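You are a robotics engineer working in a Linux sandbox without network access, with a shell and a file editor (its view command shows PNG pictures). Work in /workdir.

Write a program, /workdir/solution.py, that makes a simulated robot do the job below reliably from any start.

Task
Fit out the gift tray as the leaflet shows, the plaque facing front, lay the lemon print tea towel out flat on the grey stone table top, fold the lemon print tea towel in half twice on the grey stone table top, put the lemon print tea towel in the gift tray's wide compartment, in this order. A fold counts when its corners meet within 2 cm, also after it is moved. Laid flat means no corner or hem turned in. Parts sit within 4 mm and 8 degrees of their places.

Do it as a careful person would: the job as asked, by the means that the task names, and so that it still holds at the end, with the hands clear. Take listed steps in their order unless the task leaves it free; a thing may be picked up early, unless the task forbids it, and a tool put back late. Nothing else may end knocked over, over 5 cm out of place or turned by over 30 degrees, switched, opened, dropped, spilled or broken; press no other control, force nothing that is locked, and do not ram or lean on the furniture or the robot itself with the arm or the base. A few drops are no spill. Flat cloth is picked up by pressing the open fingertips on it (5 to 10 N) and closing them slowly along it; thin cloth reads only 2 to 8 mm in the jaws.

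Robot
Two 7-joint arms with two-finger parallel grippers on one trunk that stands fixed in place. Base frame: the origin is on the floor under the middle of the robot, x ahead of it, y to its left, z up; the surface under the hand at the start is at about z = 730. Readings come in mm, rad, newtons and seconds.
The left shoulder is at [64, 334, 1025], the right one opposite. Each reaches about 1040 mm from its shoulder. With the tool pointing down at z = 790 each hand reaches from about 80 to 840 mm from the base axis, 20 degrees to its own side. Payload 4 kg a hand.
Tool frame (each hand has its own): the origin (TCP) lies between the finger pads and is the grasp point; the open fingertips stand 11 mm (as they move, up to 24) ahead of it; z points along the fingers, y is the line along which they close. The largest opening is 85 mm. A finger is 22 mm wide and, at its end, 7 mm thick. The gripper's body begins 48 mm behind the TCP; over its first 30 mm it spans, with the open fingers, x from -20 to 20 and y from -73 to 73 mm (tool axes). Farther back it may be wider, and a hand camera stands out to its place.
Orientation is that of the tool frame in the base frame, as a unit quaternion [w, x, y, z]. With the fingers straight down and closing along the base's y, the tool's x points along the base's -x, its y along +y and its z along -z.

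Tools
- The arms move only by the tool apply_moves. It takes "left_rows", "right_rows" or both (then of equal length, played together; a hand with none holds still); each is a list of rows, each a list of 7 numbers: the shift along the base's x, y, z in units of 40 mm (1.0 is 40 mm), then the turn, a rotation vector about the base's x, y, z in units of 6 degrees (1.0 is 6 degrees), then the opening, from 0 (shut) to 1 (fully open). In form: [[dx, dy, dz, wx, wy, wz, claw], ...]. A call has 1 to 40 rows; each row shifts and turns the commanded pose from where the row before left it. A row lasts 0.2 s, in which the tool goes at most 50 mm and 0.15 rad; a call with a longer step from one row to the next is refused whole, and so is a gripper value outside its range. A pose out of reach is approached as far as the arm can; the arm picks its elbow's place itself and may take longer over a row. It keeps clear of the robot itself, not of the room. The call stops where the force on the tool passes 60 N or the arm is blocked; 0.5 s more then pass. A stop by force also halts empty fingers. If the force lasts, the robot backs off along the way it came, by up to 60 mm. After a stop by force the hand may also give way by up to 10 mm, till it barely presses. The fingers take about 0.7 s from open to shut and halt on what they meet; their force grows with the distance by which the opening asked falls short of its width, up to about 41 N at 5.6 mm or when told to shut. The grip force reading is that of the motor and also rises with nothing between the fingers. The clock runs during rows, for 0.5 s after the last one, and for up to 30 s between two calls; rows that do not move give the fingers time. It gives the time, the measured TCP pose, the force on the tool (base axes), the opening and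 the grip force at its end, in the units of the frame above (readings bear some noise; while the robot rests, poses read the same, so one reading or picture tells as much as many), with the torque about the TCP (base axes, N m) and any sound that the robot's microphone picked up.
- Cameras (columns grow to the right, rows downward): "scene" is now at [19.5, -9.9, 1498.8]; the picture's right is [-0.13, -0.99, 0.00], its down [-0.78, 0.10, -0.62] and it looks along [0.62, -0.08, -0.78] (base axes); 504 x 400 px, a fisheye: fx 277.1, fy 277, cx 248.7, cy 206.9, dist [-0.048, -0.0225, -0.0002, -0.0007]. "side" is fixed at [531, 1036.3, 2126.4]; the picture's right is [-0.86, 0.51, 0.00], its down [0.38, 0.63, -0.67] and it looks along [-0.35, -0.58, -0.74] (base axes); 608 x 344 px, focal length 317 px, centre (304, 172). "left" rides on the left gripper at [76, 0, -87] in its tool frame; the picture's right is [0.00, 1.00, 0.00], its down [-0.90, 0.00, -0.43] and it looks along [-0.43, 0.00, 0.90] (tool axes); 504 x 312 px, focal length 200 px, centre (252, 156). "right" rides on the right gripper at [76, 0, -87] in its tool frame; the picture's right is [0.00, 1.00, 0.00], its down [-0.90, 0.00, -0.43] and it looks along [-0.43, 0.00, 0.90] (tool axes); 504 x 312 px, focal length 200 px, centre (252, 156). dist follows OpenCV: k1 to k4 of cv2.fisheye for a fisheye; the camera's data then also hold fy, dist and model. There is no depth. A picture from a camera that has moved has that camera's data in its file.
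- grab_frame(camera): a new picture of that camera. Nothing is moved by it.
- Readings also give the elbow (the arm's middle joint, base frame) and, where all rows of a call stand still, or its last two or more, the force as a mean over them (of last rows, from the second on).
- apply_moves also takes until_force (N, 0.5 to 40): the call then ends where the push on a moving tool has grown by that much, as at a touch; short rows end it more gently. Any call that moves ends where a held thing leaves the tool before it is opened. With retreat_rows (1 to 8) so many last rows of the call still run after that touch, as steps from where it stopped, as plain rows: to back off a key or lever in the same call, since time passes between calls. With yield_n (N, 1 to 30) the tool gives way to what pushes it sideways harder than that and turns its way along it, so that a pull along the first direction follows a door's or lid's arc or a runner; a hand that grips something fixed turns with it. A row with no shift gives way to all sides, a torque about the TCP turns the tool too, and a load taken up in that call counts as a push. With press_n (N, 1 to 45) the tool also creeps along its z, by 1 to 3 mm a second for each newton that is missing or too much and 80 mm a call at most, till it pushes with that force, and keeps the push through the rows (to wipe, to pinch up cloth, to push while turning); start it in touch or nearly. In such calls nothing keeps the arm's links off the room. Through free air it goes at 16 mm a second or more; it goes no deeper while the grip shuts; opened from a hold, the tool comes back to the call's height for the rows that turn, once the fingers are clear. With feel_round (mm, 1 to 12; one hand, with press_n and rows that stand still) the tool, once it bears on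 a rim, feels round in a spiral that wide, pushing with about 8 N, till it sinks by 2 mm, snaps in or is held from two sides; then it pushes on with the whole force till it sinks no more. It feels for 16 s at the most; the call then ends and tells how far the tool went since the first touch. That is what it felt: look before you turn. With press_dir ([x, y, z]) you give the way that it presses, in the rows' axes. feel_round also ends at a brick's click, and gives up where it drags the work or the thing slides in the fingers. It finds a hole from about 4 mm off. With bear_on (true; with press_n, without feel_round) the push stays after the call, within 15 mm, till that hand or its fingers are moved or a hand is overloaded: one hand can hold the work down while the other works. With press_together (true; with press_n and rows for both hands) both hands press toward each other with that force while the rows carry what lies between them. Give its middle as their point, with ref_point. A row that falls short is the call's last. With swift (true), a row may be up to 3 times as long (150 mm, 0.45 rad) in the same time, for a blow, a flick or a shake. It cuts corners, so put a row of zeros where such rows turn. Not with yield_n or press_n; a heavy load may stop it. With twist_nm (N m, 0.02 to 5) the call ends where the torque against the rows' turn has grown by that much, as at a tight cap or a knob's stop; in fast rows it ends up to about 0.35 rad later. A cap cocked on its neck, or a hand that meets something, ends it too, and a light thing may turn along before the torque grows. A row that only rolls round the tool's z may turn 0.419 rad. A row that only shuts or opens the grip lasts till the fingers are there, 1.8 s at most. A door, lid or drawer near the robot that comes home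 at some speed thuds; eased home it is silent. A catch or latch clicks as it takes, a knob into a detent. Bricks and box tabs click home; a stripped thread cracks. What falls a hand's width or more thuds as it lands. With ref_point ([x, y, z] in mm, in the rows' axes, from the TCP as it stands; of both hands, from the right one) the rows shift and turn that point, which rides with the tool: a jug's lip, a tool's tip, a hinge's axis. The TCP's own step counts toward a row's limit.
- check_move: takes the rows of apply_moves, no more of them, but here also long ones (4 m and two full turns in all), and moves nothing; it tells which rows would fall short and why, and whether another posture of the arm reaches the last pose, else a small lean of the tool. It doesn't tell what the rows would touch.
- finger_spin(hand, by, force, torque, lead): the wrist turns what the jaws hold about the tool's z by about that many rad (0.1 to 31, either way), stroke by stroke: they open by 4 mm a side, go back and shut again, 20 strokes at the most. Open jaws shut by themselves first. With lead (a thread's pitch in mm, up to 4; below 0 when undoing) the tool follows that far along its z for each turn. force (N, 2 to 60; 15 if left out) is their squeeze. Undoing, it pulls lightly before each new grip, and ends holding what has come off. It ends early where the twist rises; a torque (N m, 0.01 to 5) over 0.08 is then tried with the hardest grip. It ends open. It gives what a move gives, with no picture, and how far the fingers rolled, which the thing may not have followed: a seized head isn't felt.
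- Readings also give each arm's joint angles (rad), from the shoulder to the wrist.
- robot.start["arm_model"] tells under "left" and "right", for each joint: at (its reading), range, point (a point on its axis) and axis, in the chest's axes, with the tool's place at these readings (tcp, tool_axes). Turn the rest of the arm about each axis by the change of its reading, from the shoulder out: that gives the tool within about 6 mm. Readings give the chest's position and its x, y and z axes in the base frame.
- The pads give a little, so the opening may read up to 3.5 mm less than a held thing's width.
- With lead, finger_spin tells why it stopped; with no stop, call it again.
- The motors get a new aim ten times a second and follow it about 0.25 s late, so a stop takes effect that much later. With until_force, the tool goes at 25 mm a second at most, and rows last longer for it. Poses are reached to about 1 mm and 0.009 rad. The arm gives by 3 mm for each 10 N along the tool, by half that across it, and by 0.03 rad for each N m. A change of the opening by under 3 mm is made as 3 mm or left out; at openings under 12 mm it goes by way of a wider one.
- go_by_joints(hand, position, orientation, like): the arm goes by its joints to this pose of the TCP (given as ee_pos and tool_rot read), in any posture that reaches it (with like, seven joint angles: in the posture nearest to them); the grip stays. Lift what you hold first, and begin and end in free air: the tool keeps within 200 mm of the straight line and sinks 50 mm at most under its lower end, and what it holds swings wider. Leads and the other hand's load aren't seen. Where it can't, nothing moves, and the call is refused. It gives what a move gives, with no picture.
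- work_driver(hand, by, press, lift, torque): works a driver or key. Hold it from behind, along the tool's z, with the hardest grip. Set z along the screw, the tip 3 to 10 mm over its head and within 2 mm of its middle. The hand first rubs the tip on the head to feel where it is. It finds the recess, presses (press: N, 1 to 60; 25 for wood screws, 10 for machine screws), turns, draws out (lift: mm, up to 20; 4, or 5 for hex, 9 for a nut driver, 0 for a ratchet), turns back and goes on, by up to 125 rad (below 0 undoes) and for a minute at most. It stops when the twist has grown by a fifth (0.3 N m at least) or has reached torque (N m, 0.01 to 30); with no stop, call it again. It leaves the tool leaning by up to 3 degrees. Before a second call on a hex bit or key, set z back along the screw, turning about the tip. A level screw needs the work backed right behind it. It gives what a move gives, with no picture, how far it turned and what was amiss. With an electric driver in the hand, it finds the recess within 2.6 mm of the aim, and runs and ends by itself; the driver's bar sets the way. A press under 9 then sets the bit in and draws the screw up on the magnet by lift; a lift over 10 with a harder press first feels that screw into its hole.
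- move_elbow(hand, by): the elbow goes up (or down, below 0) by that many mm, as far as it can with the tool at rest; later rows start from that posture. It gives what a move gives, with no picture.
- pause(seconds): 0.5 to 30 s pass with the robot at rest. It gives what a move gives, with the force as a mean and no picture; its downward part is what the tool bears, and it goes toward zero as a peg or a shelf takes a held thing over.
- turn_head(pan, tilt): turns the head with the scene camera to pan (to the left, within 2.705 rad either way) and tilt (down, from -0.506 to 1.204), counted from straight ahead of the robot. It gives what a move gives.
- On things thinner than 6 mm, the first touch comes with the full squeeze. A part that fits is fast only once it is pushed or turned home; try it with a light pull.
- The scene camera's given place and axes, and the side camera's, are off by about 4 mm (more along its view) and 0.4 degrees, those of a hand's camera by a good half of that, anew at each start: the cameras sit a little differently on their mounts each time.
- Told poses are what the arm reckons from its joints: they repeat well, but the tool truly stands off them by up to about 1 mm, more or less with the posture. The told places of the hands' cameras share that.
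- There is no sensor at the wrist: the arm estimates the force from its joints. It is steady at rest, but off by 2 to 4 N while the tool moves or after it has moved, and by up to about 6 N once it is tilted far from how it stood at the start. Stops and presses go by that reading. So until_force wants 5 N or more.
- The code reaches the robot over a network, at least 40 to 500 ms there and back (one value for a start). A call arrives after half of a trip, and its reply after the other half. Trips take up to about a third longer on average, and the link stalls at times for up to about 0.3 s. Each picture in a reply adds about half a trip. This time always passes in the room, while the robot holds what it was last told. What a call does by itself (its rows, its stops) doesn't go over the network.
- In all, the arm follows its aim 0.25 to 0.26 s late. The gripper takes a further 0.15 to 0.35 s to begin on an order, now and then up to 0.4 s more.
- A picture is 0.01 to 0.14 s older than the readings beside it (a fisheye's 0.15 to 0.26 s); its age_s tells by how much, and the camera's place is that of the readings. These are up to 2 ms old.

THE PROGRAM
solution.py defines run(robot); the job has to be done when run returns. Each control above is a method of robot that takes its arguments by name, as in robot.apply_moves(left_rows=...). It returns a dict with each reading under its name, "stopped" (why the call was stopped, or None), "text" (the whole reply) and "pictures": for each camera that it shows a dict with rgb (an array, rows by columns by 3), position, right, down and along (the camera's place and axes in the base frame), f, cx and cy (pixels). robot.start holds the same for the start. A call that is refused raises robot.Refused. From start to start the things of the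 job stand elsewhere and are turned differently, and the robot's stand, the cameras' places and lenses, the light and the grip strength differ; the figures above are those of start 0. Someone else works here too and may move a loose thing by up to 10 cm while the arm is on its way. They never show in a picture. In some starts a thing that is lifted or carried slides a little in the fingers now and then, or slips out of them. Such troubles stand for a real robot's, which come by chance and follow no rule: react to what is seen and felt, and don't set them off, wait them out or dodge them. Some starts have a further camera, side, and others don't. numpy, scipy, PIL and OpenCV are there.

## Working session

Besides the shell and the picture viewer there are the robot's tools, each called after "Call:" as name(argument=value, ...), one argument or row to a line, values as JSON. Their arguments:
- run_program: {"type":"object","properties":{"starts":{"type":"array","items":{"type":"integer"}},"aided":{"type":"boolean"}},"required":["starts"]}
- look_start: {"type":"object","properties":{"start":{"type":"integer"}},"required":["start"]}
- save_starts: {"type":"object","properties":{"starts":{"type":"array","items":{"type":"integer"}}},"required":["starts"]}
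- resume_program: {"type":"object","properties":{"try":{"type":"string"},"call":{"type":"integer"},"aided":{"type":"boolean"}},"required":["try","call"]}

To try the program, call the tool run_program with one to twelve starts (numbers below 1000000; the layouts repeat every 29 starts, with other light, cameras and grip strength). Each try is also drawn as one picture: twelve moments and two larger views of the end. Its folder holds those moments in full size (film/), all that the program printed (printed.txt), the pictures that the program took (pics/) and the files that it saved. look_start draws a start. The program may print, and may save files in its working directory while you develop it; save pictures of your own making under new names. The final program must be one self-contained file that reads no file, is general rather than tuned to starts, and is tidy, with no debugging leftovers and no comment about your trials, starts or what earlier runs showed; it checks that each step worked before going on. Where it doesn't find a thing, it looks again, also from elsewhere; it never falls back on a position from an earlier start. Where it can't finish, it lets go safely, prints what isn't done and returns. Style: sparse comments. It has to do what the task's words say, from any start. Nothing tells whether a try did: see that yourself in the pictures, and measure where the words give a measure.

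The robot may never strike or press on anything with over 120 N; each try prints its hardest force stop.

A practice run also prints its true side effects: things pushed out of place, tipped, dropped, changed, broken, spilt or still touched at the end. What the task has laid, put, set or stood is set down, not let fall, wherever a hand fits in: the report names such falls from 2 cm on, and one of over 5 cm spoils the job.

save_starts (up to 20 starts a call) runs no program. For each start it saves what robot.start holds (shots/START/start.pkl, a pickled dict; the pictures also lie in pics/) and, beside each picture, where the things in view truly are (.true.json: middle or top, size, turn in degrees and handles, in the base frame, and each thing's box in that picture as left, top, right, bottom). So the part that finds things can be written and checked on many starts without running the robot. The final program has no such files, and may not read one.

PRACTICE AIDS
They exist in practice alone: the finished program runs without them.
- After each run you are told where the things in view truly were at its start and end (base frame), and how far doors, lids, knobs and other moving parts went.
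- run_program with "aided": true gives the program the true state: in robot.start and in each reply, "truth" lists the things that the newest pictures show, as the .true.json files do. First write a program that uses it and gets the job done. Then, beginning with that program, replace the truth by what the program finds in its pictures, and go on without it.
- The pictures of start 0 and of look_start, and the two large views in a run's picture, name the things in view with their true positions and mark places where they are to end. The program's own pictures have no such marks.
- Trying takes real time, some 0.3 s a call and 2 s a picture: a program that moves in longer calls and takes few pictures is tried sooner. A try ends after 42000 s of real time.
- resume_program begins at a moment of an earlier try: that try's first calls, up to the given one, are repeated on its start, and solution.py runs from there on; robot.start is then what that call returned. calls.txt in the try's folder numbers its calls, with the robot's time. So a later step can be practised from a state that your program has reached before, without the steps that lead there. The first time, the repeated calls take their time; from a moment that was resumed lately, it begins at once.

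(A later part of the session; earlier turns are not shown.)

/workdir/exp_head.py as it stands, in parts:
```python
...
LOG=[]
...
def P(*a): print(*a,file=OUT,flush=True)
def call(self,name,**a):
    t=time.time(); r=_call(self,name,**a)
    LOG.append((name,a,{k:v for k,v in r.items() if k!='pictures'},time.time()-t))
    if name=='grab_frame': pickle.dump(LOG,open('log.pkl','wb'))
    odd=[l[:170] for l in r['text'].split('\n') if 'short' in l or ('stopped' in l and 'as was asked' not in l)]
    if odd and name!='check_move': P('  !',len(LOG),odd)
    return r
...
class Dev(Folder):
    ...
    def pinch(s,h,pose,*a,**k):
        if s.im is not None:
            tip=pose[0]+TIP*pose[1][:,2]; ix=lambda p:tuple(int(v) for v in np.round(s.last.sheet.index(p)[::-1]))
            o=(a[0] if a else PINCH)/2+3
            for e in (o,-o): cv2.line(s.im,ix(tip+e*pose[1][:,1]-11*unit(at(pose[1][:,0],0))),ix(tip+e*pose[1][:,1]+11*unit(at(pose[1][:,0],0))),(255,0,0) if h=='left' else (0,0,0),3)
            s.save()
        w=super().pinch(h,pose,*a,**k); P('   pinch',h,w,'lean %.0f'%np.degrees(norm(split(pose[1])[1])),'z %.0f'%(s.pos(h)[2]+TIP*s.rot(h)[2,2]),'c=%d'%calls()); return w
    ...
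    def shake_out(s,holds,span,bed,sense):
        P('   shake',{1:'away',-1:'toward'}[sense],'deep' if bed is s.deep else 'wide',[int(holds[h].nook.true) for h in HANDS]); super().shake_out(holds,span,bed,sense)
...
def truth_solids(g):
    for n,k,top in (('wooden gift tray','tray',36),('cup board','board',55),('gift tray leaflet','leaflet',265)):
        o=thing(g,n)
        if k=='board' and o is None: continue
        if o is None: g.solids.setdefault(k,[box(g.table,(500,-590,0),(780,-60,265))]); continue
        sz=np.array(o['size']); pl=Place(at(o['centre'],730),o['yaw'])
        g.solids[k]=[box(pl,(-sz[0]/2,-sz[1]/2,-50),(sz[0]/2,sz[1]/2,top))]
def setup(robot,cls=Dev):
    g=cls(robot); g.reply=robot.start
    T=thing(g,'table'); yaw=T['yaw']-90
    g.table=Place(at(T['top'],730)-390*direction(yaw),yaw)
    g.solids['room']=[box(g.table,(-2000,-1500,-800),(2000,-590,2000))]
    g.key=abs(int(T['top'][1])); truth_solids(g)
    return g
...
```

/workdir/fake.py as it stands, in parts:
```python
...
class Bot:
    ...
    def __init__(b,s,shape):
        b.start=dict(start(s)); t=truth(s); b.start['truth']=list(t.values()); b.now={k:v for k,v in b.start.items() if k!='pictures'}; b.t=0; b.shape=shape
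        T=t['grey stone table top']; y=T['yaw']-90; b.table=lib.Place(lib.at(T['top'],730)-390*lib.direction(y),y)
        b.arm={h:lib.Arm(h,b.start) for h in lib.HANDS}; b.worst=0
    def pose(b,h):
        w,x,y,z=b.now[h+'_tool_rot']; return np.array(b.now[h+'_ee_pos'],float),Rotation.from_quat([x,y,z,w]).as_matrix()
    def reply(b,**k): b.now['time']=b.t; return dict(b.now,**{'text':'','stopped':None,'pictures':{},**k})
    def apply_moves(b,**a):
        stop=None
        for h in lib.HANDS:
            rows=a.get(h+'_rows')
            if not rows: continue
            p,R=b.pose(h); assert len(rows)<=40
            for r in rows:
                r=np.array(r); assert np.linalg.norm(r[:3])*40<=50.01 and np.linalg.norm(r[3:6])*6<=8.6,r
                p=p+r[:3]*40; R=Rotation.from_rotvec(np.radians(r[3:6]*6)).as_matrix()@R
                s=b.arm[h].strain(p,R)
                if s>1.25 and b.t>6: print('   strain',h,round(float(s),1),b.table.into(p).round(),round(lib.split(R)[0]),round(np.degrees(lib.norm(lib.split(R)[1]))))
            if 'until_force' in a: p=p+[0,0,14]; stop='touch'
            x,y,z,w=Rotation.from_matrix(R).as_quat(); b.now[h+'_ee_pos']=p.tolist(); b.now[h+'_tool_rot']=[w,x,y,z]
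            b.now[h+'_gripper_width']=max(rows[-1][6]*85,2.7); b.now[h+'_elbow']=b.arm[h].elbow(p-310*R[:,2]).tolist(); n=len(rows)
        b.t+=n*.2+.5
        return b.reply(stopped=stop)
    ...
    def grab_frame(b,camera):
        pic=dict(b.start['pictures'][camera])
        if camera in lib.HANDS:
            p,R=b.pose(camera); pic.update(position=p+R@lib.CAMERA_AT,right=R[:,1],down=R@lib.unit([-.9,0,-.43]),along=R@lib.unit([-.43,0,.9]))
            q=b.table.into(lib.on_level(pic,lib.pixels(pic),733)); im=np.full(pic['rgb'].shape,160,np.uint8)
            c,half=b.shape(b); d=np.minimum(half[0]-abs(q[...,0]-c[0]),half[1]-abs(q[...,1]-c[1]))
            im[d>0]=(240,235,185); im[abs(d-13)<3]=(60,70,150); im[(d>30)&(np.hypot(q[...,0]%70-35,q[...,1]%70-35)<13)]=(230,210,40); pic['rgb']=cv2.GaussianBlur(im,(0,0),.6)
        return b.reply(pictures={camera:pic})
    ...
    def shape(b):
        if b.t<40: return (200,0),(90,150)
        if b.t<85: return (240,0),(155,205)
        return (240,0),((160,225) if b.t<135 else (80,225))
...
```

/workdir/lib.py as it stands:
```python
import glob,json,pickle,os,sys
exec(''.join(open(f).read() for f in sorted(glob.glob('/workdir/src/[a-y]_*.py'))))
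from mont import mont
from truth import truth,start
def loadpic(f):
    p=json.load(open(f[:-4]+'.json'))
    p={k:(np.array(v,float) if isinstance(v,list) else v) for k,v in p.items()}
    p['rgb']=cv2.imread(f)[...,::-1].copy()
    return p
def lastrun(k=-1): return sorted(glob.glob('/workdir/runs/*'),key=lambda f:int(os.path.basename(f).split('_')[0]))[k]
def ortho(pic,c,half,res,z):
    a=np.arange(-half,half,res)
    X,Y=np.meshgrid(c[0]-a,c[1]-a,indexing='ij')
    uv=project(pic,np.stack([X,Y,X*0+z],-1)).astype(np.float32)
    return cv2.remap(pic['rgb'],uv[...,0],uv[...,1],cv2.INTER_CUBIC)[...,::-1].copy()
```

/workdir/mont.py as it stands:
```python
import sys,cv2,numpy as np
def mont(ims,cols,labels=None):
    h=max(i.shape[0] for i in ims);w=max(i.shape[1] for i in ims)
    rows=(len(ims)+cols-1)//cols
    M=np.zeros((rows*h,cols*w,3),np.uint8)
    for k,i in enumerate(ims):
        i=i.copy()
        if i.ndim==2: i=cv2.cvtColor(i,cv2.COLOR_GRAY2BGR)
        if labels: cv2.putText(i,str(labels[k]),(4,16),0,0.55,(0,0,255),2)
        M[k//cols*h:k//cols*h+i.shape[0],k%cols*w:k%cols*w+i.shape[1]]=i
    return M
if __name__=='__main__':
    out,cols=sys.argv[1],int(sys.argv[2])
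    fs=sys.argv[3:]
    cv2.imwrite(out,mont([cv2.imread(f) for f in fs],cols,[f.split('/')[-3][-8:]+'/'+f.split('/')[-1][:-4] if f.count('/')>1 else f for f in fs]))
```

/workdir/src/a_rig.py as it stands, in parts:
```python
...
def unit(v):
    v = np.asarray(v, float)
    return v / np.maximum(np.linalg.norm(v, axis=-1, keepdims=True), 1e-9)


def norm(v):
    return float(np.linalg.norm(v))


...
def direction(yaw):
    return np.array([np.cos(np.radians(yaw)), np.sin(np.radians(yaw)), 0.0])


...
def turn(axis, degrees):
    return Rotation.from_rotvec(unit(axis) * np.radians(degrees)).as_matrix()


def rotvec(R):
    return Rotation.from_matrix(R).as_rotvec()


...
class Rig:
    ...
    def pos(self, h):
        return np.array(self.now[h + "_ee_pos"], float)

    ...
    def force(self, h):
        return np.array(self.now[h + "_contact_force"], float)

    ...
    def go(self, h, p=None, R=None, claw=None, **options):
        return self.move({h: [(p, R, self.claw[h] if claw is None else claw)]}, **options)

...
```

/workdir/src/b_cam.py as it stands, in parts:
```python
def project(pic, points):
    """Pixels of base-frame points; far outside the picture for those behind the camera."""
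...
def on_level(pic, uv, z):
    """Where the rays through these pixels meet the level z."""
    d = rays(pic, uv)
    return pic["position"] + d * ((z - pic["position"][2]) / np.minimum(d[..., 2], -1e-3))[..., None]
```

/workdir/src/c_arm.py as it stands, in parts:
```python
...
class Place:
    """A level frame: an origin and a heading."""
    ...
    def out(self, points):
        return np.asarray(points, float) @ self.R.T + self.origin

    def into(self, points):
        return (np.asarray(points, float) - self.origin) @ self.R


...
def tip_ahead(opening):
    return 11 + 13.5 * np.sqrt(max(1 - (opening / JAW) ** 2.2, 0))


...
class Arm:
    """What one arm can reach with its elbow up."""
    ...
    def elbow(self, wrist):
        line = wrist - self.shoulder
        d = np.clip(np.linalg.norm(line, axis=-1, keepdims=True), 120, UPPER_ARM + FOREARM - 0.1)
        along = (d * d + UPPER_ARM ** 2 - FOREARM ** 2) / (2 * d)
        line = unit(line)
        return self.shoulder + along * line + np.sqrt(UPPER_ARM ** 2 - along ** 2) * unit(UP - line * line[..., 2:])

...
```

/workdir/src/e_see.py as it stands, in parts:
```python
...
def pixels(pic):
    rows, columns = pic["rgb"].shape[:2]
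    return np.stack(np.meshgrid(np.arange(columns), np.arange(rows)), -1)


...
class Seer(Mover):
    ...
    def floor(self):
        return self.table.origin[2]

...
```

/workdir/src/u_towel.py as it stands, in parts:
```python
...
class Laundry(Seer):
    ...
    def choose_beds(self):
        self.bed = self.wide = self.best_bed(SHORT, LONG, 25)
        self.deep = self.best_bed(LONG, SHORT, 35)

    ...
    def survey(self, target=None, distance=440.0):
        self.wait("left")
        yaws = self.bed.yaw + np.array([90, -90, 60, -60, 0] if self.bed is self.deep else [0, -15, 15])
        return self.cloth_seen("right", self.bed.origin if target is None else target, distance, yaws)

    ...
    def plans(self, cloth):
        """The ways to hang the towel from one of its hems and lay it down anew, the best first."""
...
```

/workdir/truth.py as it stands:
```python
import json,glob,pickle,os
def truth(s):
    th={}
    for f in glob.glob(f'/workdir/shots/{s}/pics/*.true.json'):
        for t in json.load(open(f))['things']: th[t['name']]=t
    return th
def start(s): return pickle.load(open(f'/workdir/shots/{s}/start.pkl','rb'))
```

View /workdir/v/a.png

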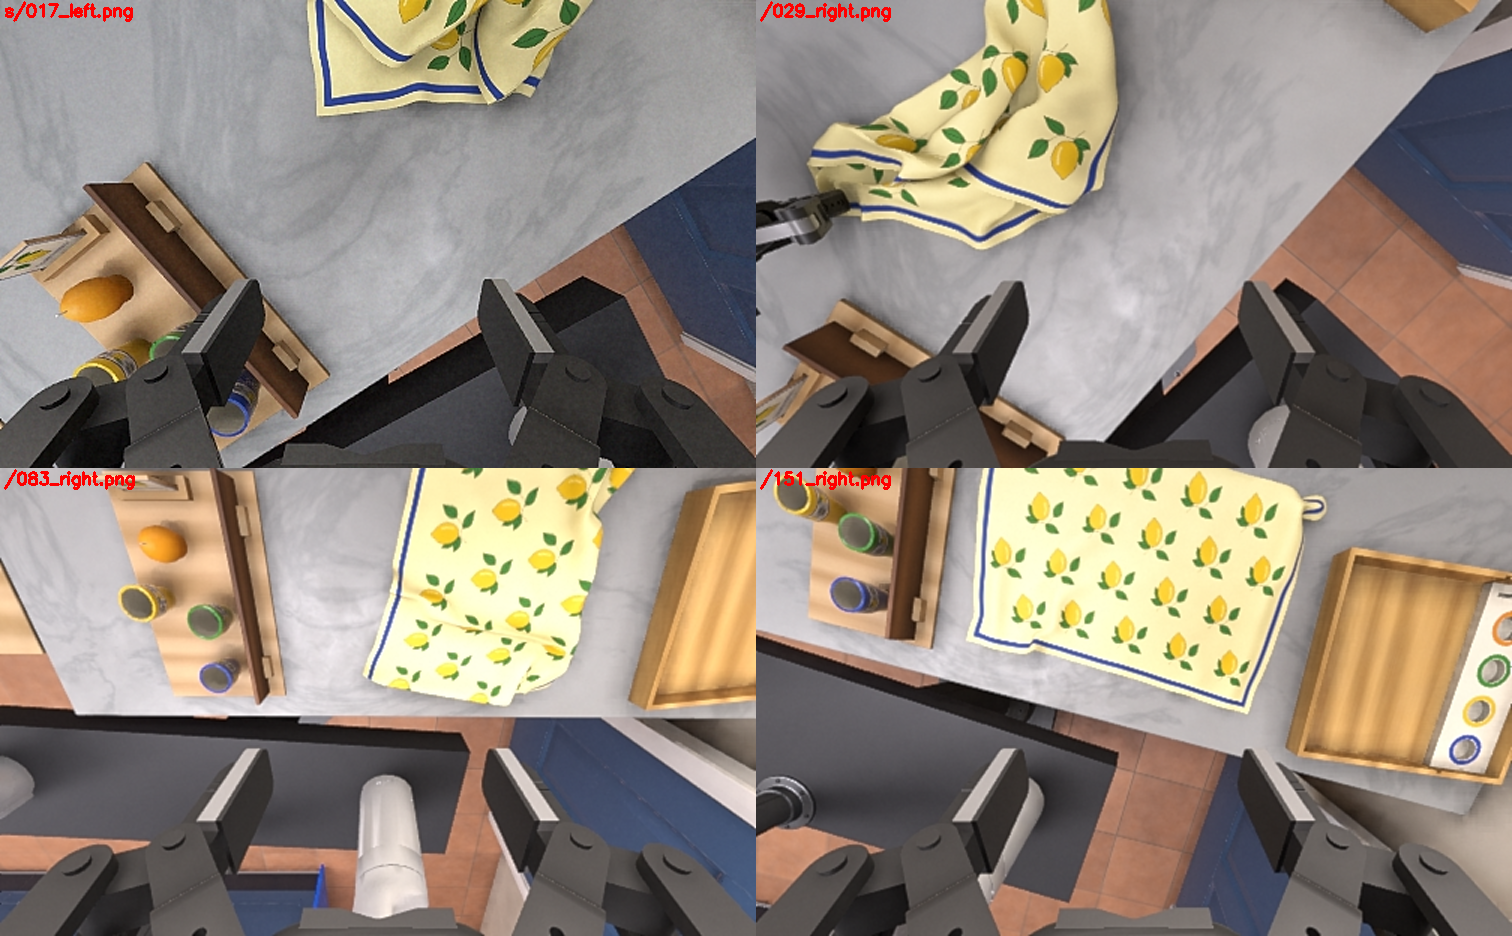

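```bash
cd /workdir && cat > sim/own.py <<'E'
"""my own rough towel model behind the robot's API (development only)"""
import sys,os,time,pickle,numpy as np,cv2,mujoco
sys.path.insert(0,'/workdir')
from scipy.spatial.transform import Rotation
import lib
from truth import truth,start
class Refused(Exception): pass
H=lib.HANDS
def hand_xml(h,mu):
    f=''.join(f'''<body name="{h}f{k}" gravcomp="1"><joint name="{h}j{k}" type="slide" axis="0 {s} 0" range="0 .045" damping="60" armature="0.3" solreflimit="0.004 1"/>
      <geom type="box" size=".011 .0035 .02" pos="0 {s*.0035} -.02" mass=".03" friction="{mu}" priority="2" solref="0.004 1" solimp="0.98 0.999 0.001" contype="2" conaffinity="1"/></body>''' for k,s in enumerate((1,-1)))
    return f'''<body name="{h}m" mocap="true"/><body name="{h}" gravcomp="1"><freejoint name="{h}"/><inertial pos="0 0 0" mass="1" diaginertia=".02 .02 .02"/>{f}</body>'''
def model(nx,ny,young,mu_t,mu_c,mu_f,visc,extra,dt=0.002,mass=.04):
    return f'''<mujoco><option timestep="{dt}" solver="CG" iterations="40" tolerance="1e-7" integrator="implicitfast" jacobian="sparse"/>
<size memory="80M"/>
<worldbody>{extra}{hand_xml("left",mu_f)}{hand_xml("right",mu_f)}
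<flexcomp name="t" type="grid" dim="2" count="{nx} {ny} 1" spacing="{.45/(nx-1)} {.32/(ny-1)} .01" mass="{mass}" radius="0.001">
<edge equality="true" damping="0.001" solref="0.004 1" solimp="0.99 0.999 0.001"/><contact selfcollide="auto" internal="false" solref="0.004 1" solimp="0.99 0.999 0.001" friction="{mu_c}" condim="3" contype="1" conaffinity="1"/>
<elasticity young="{young}" poisson="0" thickness="0.001" elastic2d="bend" damping="0"/></flexcomp></worldbody>
<equality>{"".join(f'<joint joint1="{h}j0" joint2="{h}j1" solref="0.004 1"/>' for h in H)}</equality>
<actuator>{"".join(f'<position joint="{h}j{k}" kp="3000" forcerange="-8 8"/>' for h in H for k in (0,1))}</actuator></mujoco>'''
def texture():
    im=np.zeros((320,450,3),np.uint8); im[:]=(240,235,185); y,x=np.mgrid[:320,:450]; d=np.minimum(np.minimum(x,449-x),np.minimum(y,319-y))
    im[abs(d-13)<3]=(60,70,150)
    for i in range(5):
        for j in range(4):
            c=(65+75*i+25*(j%2),55+70*j); cv2.ellipse(im,c,(13,17),20,0,360,(230,205,40),-1)
            for o in ((-16,-18),(20,-8),(8,-26)): cv2.ellipse(im,(c[0]+o[0],c[1]+o[1]),(5,9),40,0,360,(70,125,55),-1)
    return im
TEX=texture()
class Bot:
    Refused=Refused
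    def __init__(b,s,nx=19,ny=14,young=2e4,mu_t=.5,mu_c=.5,mu_f=1.3,visc=2.5,seed=0):
        b.start=dict(start(s)); b.tr=truth(s); b.now={k:v for k,v in b.start.items() if k!='pictures'}; b.t=0; b.rng=np.random.default_rng(seed)
        T=b.tr['grey stone table top']; y=T['yaw']-90; b.table=lib.Place(lib.at(T['top'],730)-390*lib.direction(y),y)
        b.arm={h:lib.Arm(h,b.start) for h in H}; b.nx,b.ny=nx,ny; b.boxes=[]
        def bx(pl,lo,hi,col):
            c=pl.out(np.add(lo,hi)/2)/1000; z=np.subtract(hi,lo)/2000; b.boxes.append((pl,lo,hi,col))
            return f'<geom type="box" pos="{c[0]} {c[1]} {c[2]}" size="{z[0]} {z[1]} {z[2]}" euler="0 0 {pl.yaw}" friction="{mu_t}" priority="1" solref="0.004 1" solimp="0.99 0.999 0.001" contype="1" conaffinity="3"/>'
        ex=''.join(f'<body>{bx(b.table,(u,v,-40),(u1,v1,0),(160,160,160))}</body>' for u,u1 in ((0,130),(130,260),(260,390),(390,780)) for v,v1 in ((-590,-120),(-120,0),(0,120),(120,590)))
        o=b.tr['wooden gift tray']; pl=lib.Place(lib.at(o['centre'],730),o['yaw']); w=(205,150,85)
        ex+='<body>'+bx(pl,(-150,-138,0),(150,138,6),w)+bx(pl,(-150,-138,0),(-140,138,36),w)+bx(pl,(50,-138,0),(150,138,40),w)+bx(pl,(-150,-138,0),(150,-128,36),w)+bx(pl,(-150,128,0),(150,138,36),w)+'</body>'
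        o=b.tr['cup board']; pl=lib.Place(lib.at(o['centre'],730),o['yaw']); ex+='<body>'+bx(pl,(-85,-140,0),(85,140,8),w)+'</body>'
        b.m=m=mujoco.MjModel.from_xml_string(model(nx,ny,young,mu_t,mu_c,mu_f,visc,ex)); b.d=mujoco.MjData(m)
        b.vb=m.flex_vertbodyid.copy(); b.q0=m.jnt_qposadr[m.body_jntadr[b.vb[0]]]; b.v0=m.jnt_dofadr[m.body_jntadr[b.vb[0]]]; b.rest=m.body_pos[b.vb].copy()
        b.visc=visc; m.dof_damping[b.v0:]=m.body_mass[b.vb[0]]*visc
        b.tri=m.flex_elem.reshape(-1,3).copy(); b.uv=(b.rest[:,:2]*1000+[225,160])*[449/450,319/320]
        b.ci=[0,(nx-1)*ny,ny-1,nx*ny-1]
        b.id={h:dict(body=m.body(h).id,q=m.jnt_qposadr[m.joint(h).id],v=m.jnt_dofadr[m.joint(h).id],j=[m.jnt_qposadr[m.joint(h+'j%d'%k).id] for k in (0,1)],a=2*i) for i,h in enumerate(H)}
        b.cmd={}; b.flt={}; b.F={h:np.zeros(3) for h in H}; b.film=[]; b.rec=None; b.cpu=0
        for h in H:
            w,x,y,z=b.now[h+'_tool_rot']; b.cmd[h]=[np.array(b.now[h+'_ee_pos'],float),Rotation.from_quat([x,y,z,w]).as_matrix(),85.]
        b.flat(); b.teleport(); b.start['truth']=b.things()
    def flat(b,u=220,v=0,yaw=0):
        r=b.rest*1000; b.set(b.table.out(r[:,[1,0,2]]*[-1,1,1]@lib.turn(lib.UP,yaw).T+[u,v,1.2]))
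    def set(b,X):
        b.d.qpos[b.q0:]=(X/1000-b.rest).ravel(); b.d.qvel[:]=0; b.d.qacc_warmstart[:]=0
    def X(b): return (b.d.qpos[b.q0:].reshape(-1,3)+b.rest)*1000
    def teleport(b):
        for h in H:
            p,R,o=b.cmd[h]; i=b.id[h]; x,y,z,w=Rotation.from_matrix(R).as_quat()
            b.d.qpos[i['q']:i['q']+7]=[*((p+lib.tip_ahead(o)*R[:,2])/1000),w,x,y,z]; b.d.qvel[i['v']:i['v']+8]=0; b.d.qpos[i['j']]=o/2000; b.flt[h]=[p.copy(),R.copy(),o]
    def width(b,h): return float(b.d.qpos[b.id[h]['j']].sum()*1000)
    def pose(b,h):
        q=b.d.qpos[b.id[h]['q']:][:7]; R=Rotation.from_quat([*q[4:7],q[3]]).as_matrix(); return q[:3]*1000-lib.tip_ahead(min(max(b.width(h),0),85))*R[:,2],R
    def tick(b,n=5):
        dt=n*b.m.opt.timestep; k=dt/.12; d=b.d; t=time.time()
        for h in H:
            c,f,i=b.cmd[h],b.flt[h],b.id[h]; f[0]=f[0]+k*(c[0]-f[0]); f[1]=Rotation.from_rotvec(k*lib.rotvec(c[1]@f[1].T)).as_matrix()@f[1]
            f[2]+=np.clip(k*(c[2]-f[2]),-125*dt,125*dt); d.ctrl[i['a']:i['a']+2]=(f[2]-(5 if c[2]<.5 and f[2]<5 else 0))/2000
            p,R=b.pose(h); F=4.0*(f[0]-p); w=lib.rotvec(f[1]@R.T); b.F[h]=-F
            b.m.dof_damping[i['v']:i['v']+3]=140; b.m.dof_damping[i['v']+3:i['v']+6]=2
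            d.xfrc_applied[i['body']]=[*F,*(50*w)]
        mujoco.mj_step(b.m,d,n); b.t+=dt; b.cpu+=time.time()-t
        if b.rec and b.t>=b.rec[0]: b.rec[0]=b.t+b.rec[1]; b.film.append((b.t,b.X(),{h:(*b.pose(h),b.width(h)) for h in H}))
    def calm(b): return np.percentile(np.abs(b.d.qvel[b.v0:]),97)<.012
    def idle(b,goals):
        X=b.X()
        for h in H:
            a=b.cmd[h]; e=goals.get(h,a); pts=np.linspace(a[0]+23*a[1][:,2],e[0]+23*e[1][:,2],5)
            if h in goals and (np.linalg.norm(X[:,None]-pts,axis=-1).min()<50 and pts[:,2].min()<X[:,2].max()+14 or pts[:,2].min()<745 or np.linalg.norm(X-pts[0],axis=1).min()<22): return False
        return b.calm() or b.t-b.busy>2.5
    busy=0
    def things(b):
        X=b.X(); t=dict(b.tr['lemon print tea towel'],own_corners=X[b.ci].round().tolist(),lies_open=round(b.area(),2)); return [t]+[v for k,v in b.tr.items() if 'tea towel' not in k]
    def area(b):
        im=np.zeros((800,800),np.uint8); P=b.table.into(b.X())[:,:2]+[150,400]
        for t in b.tri: cv2.fillConvexPoly(im,np.round(P[t]*16).astype(np.int32),1,shift=4)
        return im.sum()/451/321
    def flipped(b):
        X=b.X()[b.tri]; n=lib.unit(np.cross(X[:,1]-X[:,0],X[:,2]-X[:,0]))[:,2]; n=n*np.sign(np.median(n)); return int((n<-.2).sum())
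    def reply(b,**k):
        for h in H:
            p,R=b.pose(h); x,y,z,w=Rotation.from_matrix(R).as_quat()
            b.now.update({h+'_ee_pos':p.round(1).tolist(),h+'_tool_rot':[w,x,y,z],h+'_gripper_width':round(max(b.width(h)-.6,0),1),h+'_elbow':b.arm[h].elbow(p-310*R[:,2]).tolist(),h+'_contact_force':b.F[h].round(1).tolist()})
        b.now['time']=b.t; b.now['truth']=b.things(); return dict(b.now,**{'text':'','stopped':None,'pictures':{},**k})
    def apply_moves(b,until_force=None,press_n=None,press_dir=None,swift=False,**a):
        rows={h:np.array(a[h+'_rows']) for h in H if a.get(h+'_rows')}; n=len(next(iter(rows.values()))); assert n<=40; stop=None; F0={h:b.F[h].copy() for h in H}
        def press():
            for h in rows if press_n else ():
                e=np.array(press_dir if press_dir is not None else b.cmd[h][1][:,2],float); miss=press_n+b.F[h]@e
                b.cmd[h][0]=b.cmd[h][0]+e*(min(miss,0) if b.cmd[h][2]<b.width(h)-6 else miss)*2*.01
        for k in range(n):
            goals={}; T=.2
            for h in rows:
                r=rows[h][k]; assert np.linalg.norm(r[:3])*40<=(150.01 if swift else 50.01) and np.linalg.norm(r[3:6])*6<=(25.8 if swift else 8.6),r
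                goals[h]=[b.cmd[h][0]+r[:3]*40,Rotation.from_rotvec(np.radians(r[3:6]*6)).as_matrix()@b.cmd[h][1],r[6]*85]
                if until_force: T=max(T,np.linalg.norm(r[:3])*40/25)
                if not np.abs(r[:6]).any(): T=max(T,abs(r[6]*85-b.cmd[h][2])/120+.15*(r[6]*85!=b.cmd[h][2]))
            if b.idle(goals):
                hold={h:(b.d.qpos[b.id[h]['q']:][:9].copy(),list(b.flt[h])) for h in H if h not in goals}
                b.cmd.update(goals); b.teleport(); b.t+=T
                for h,(q,f) in hold.items(): b.d.qpos[b.id[h]['q']:][:9]=q; b.flt[h]=f
                continue
            N=int(round(T/.01))
            for j in range(N):
                for h in rows:
                    r=rows[h][k]; b.cmd[h]=[b.cmd[h][0]+r[:3]*40/N,Rotation.from_rotvec(np.radians(r[3:6]*6)/N).as_matrix()@b.cmd[h][1],r[6]*85]
                press(); b.tick()
                if until_force and any(-(b.F[h]-F0[h])@lib.unit(rows[h][k][:3])>until_force+3 for h in rows): stop='touch'; break
            if any(np.linalg.norm(b.X()-b.pose(h)[0],axis=1).min()<60 for h in rows): b.busy=b.t
            if stop:
                for h in rows: b.cmd[h][0]=b.pose(h)[0]+(b.cmd[h][0]-b.pose(h)[0])*.3
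                break
        b.wait(.6,press)
        return b.reply(stopped=stop)
    def wait(b,T,each=None):
        t=b.t+T
        while b.t<t:
            if not each and b.calm() or b.calm() and all(lib.norm(b.flt[h][0]-b.cmd[h][0])<.3 and abs(b.flt[h][2]-b.cmd[h][2])<.3 for h in H): b.t=t; break
            for j in range(5):
                if each: each()
                b.tick()
    def move_elbow(b,**a): return b.reply()
    def turn_head(b,**a): return b.reply()
    def pause(b,seconds): b.wait(seconds); return b.reply()
    def render(b,pic,X=None,hands=None,mark=False):
        X=b.X() if X is None else X; hh,ww=pic['rgb'].shape[:2]; im=np.zeros((hh,ww,3),np.float32); im[:]=(170,115,90); zb=np.full((hh,ww),1e9,np.float32)
        def tri(P,col=None,uv=None):
            z=(P-pic['position'])@pic['along']
            if z.min()<10: return
            q=lib.project(pic,P); x0,y0=np.maximum(np.floor(q.min(0)).astype(int),0); x1,y1=np.minimum(np.ceil(q.max(0)).astype(int)+1,[ww,hh])
            if x1<=x0 or y1<=y0: return
            M=np.vstack([q.T,np.ones(3)])
            if abs(np.linalg.det(M))<1e-6: return
            y,x=np.mgrid[y0:y1,x0:x1]; w=np.stack([x,y,0*x+1],-1)@np.linalg.inv(M).T; ok=w.min(-1)>-1e-6; w=w/z; dep=1/np.maximum(w.sum(-1),1e-9); ok&=dep<zb[y0:y1,x0:x1]
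            if not ok.any(): return
            zb[y0:y1,x0:x1][ok]=dep[ok]; n=lib.unit(np.cross(P[1]-P[0],P[2]-P[0])); shade=.6+.4*abs(n[2]*.95+n[0]*.2+n[1]*.2)/.95
            if uv is not None:
                t=np.clip(np.round((w[ok]*dep[ok][:,None])@uv).astype(int),0,[449,319]); col=TEX[t[:,1],t[:,0]]
                if mark and n@(pic['position']-P[0])<0: col=col*[1,.6,.6]
            im[y0:y1,x0:x1][ok]=np.array(col)*shade
        def cube(C,col):
            for f in ((0,1,3,2),(4,5,7,6),(0,1,5,4),(2,3,7,6),(0,2,6,4),(1,3,7,5)): tri(C[[f[0],f[1],f[2]]],col); tri(C[[f[0],f[2],f[3]]],col)
        g=lib.on_level(pic,lib.pixels(pic),730); q=b.table.into(g); on=(q[...,0]>0)&(q[...,0]<780)&(abs(q[...,1])<590); im[on]=160; zb[on]=((g-pic['position'])@pic['along'])[on]
        corners=lambda lo,hi:np.array([[x,y,z] for x in (lo[0],hi[0]) for y in (lo[1],hi[1]) for z in (lo[2],hi[2])],float)
        for pl,lo,hi,col in b.boxes[16:]: cube(pl.out(corners(lo,hi)),col)
        for t in b.tri: tri(X[t]+[0,0,.5],uv=b.uv[t])
        for h,(p,R,o) in (hands or {}).items():
            for s in (1,-1): cube(corners((-11,s*o/2,lib.tip_ahead(min(max(o,0),85))-40),(11,s*(o/2+7),lib.tip_ahead(min(max(o,0),85))))@R.T+p,(50,50,50))
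        return np.clip(im,0,255).astype(np.uint8)
    def eye(b,at,frm,f=500,size=(300,400)):
        at,frm=b.table.out(at),b.table.out(frm); al=lib.unit(at-frm); r=lib.unit(np.cross(al,lib.UP+.01*b.table.R[:,0]))
        return dict(rgb=np.zeros((*size,3),np.uint8),position=frm,along=al,right=r,down=np.cross(al,r),f=f,cx=size[1]/2,cy=size[0]/2)
    def top(b,X=None,hands=None,size=(240,300)): return b.render(b.eye((230,0,0),(230,0,2000),size[1]*3.1,size),X,hands,True)[...,::-1].copy()
    def grab_frame(b,camera):
        pic=dict(b.start['pictures'][camera])
        if camera in H:
            b.wait(.3); p,R=b.pose(camera); pic.update(position=p+R@lib.CAMERA_AT,right=R[:,1],down=R@lib.unit([-.9,0,-.43]),along=R@lib.unit([-.43,0,.9]))
            pic['rgb']=cv2.GaussianBlur(b.render(pic),(0,0),.6)
        return b.reply(pictures={camera:pic})
    def heap(b):
        r=b.rest*1000; g=b.rng; ph=g.uniform(0,6.3,4); r=r@lib.turn(lib.UP,g.uniform(0,360)).T
        X=np.c_[r[:,0],r[:,1],r[:,2]]@lib.turn([0,1,0],g.uniform(70,88)).T@lib.turn(lib.UP,g.uniform(0,360)).T; X[:,2]-=X[:,2].min()-5
        b.set(b.table.out(X+[200,0,0])); 
        for h in H: b.cmd[h][0][2]=1400
        b.teleport()
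        for k in range(150):
            X=b.table.into(b.X()); c=X[:,:2]-[200,0]; f=-c/150*3.5*(k<100)+g.normal(0,6,c.shape)*(k<50)
            b.d.xfrc_applied[b.vb,:3]=np.c_[f,0*f[:,0]]@b.table.R.T*b.m.body_mass[b.vb[0]]; b.tick()
        b.d.xfrc_applied[:]=0; b.t=0
        for h in H: b.cmd[h][0][2]=1050
        b.teleport(); b.start.update({k:v for k,v in b.reply().items() if k!='pictures'})
E
cat > sim/a1.py <<'E'
from own import *
ims=[]
for k,young in enumerate((5e3,2e4,8e4)):
  for seed in (0,1):
    b=Bot(4,young=young,seed=seed); t=time.time(); b.heap(); print(young,round(time.time()-t,1),b.area().round(2),(b.X()[:,2].max()-730).round(),(b.X()[:,2].min()-730).round(1),b.d.ncon,np.percentile(np.abs(b.d.qvel[b.v0:]),97).round(4))
    t=time.time(); ims.append(b.top()); 
print(time.time()-t)
cv2.imwrite('/workdir/v/a.png',lib.mont(ims,6,['']*6))
E
cd sim && python a1.py
```

```text
5000.0 46.9 4.42 891.0 -2293.7 70 626.3493
5000.0 47.8 4.42 1115977.0 -1004870.7 50 463402.3879
20000.0 45.7 4.42 922.0 -3444.4 74 957.2706
20000.0 45.7 4.42 329356.0 -340545.5 50 94292.2175
80000.0 49.2 0.16 -730.0 -730.6 16 0.1325
80000.0 49.4 4.42 713723.0 -867079.9 50 265487.8698
0.25838184356689453WARNING: Nan, Inf or huge value in QACC at DOF 237. The simulation is unstable. Time = 0.0680.

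WARNING: Nan, Inf or huge value in QACC at DOF 22. The simulation is unstable. Time = 0.0700.

WARNING: Nan, Inf or huge value in QACC at DOF 112. The simulation is unstable. Time = 0.0720.

WARNING: Nan, Inf or huge value in QACC at DOF 130. The simulation is unstable. Time = 0.0640.

WARNING: Nan, Inf or huge value in QACC at DOF 295. The simulation is unstable. Time = 0.0680.

WARNING: Nan, Inf or huge value in QACC at DOF 81. The simulation is unstable. Time = 0.0600.
```

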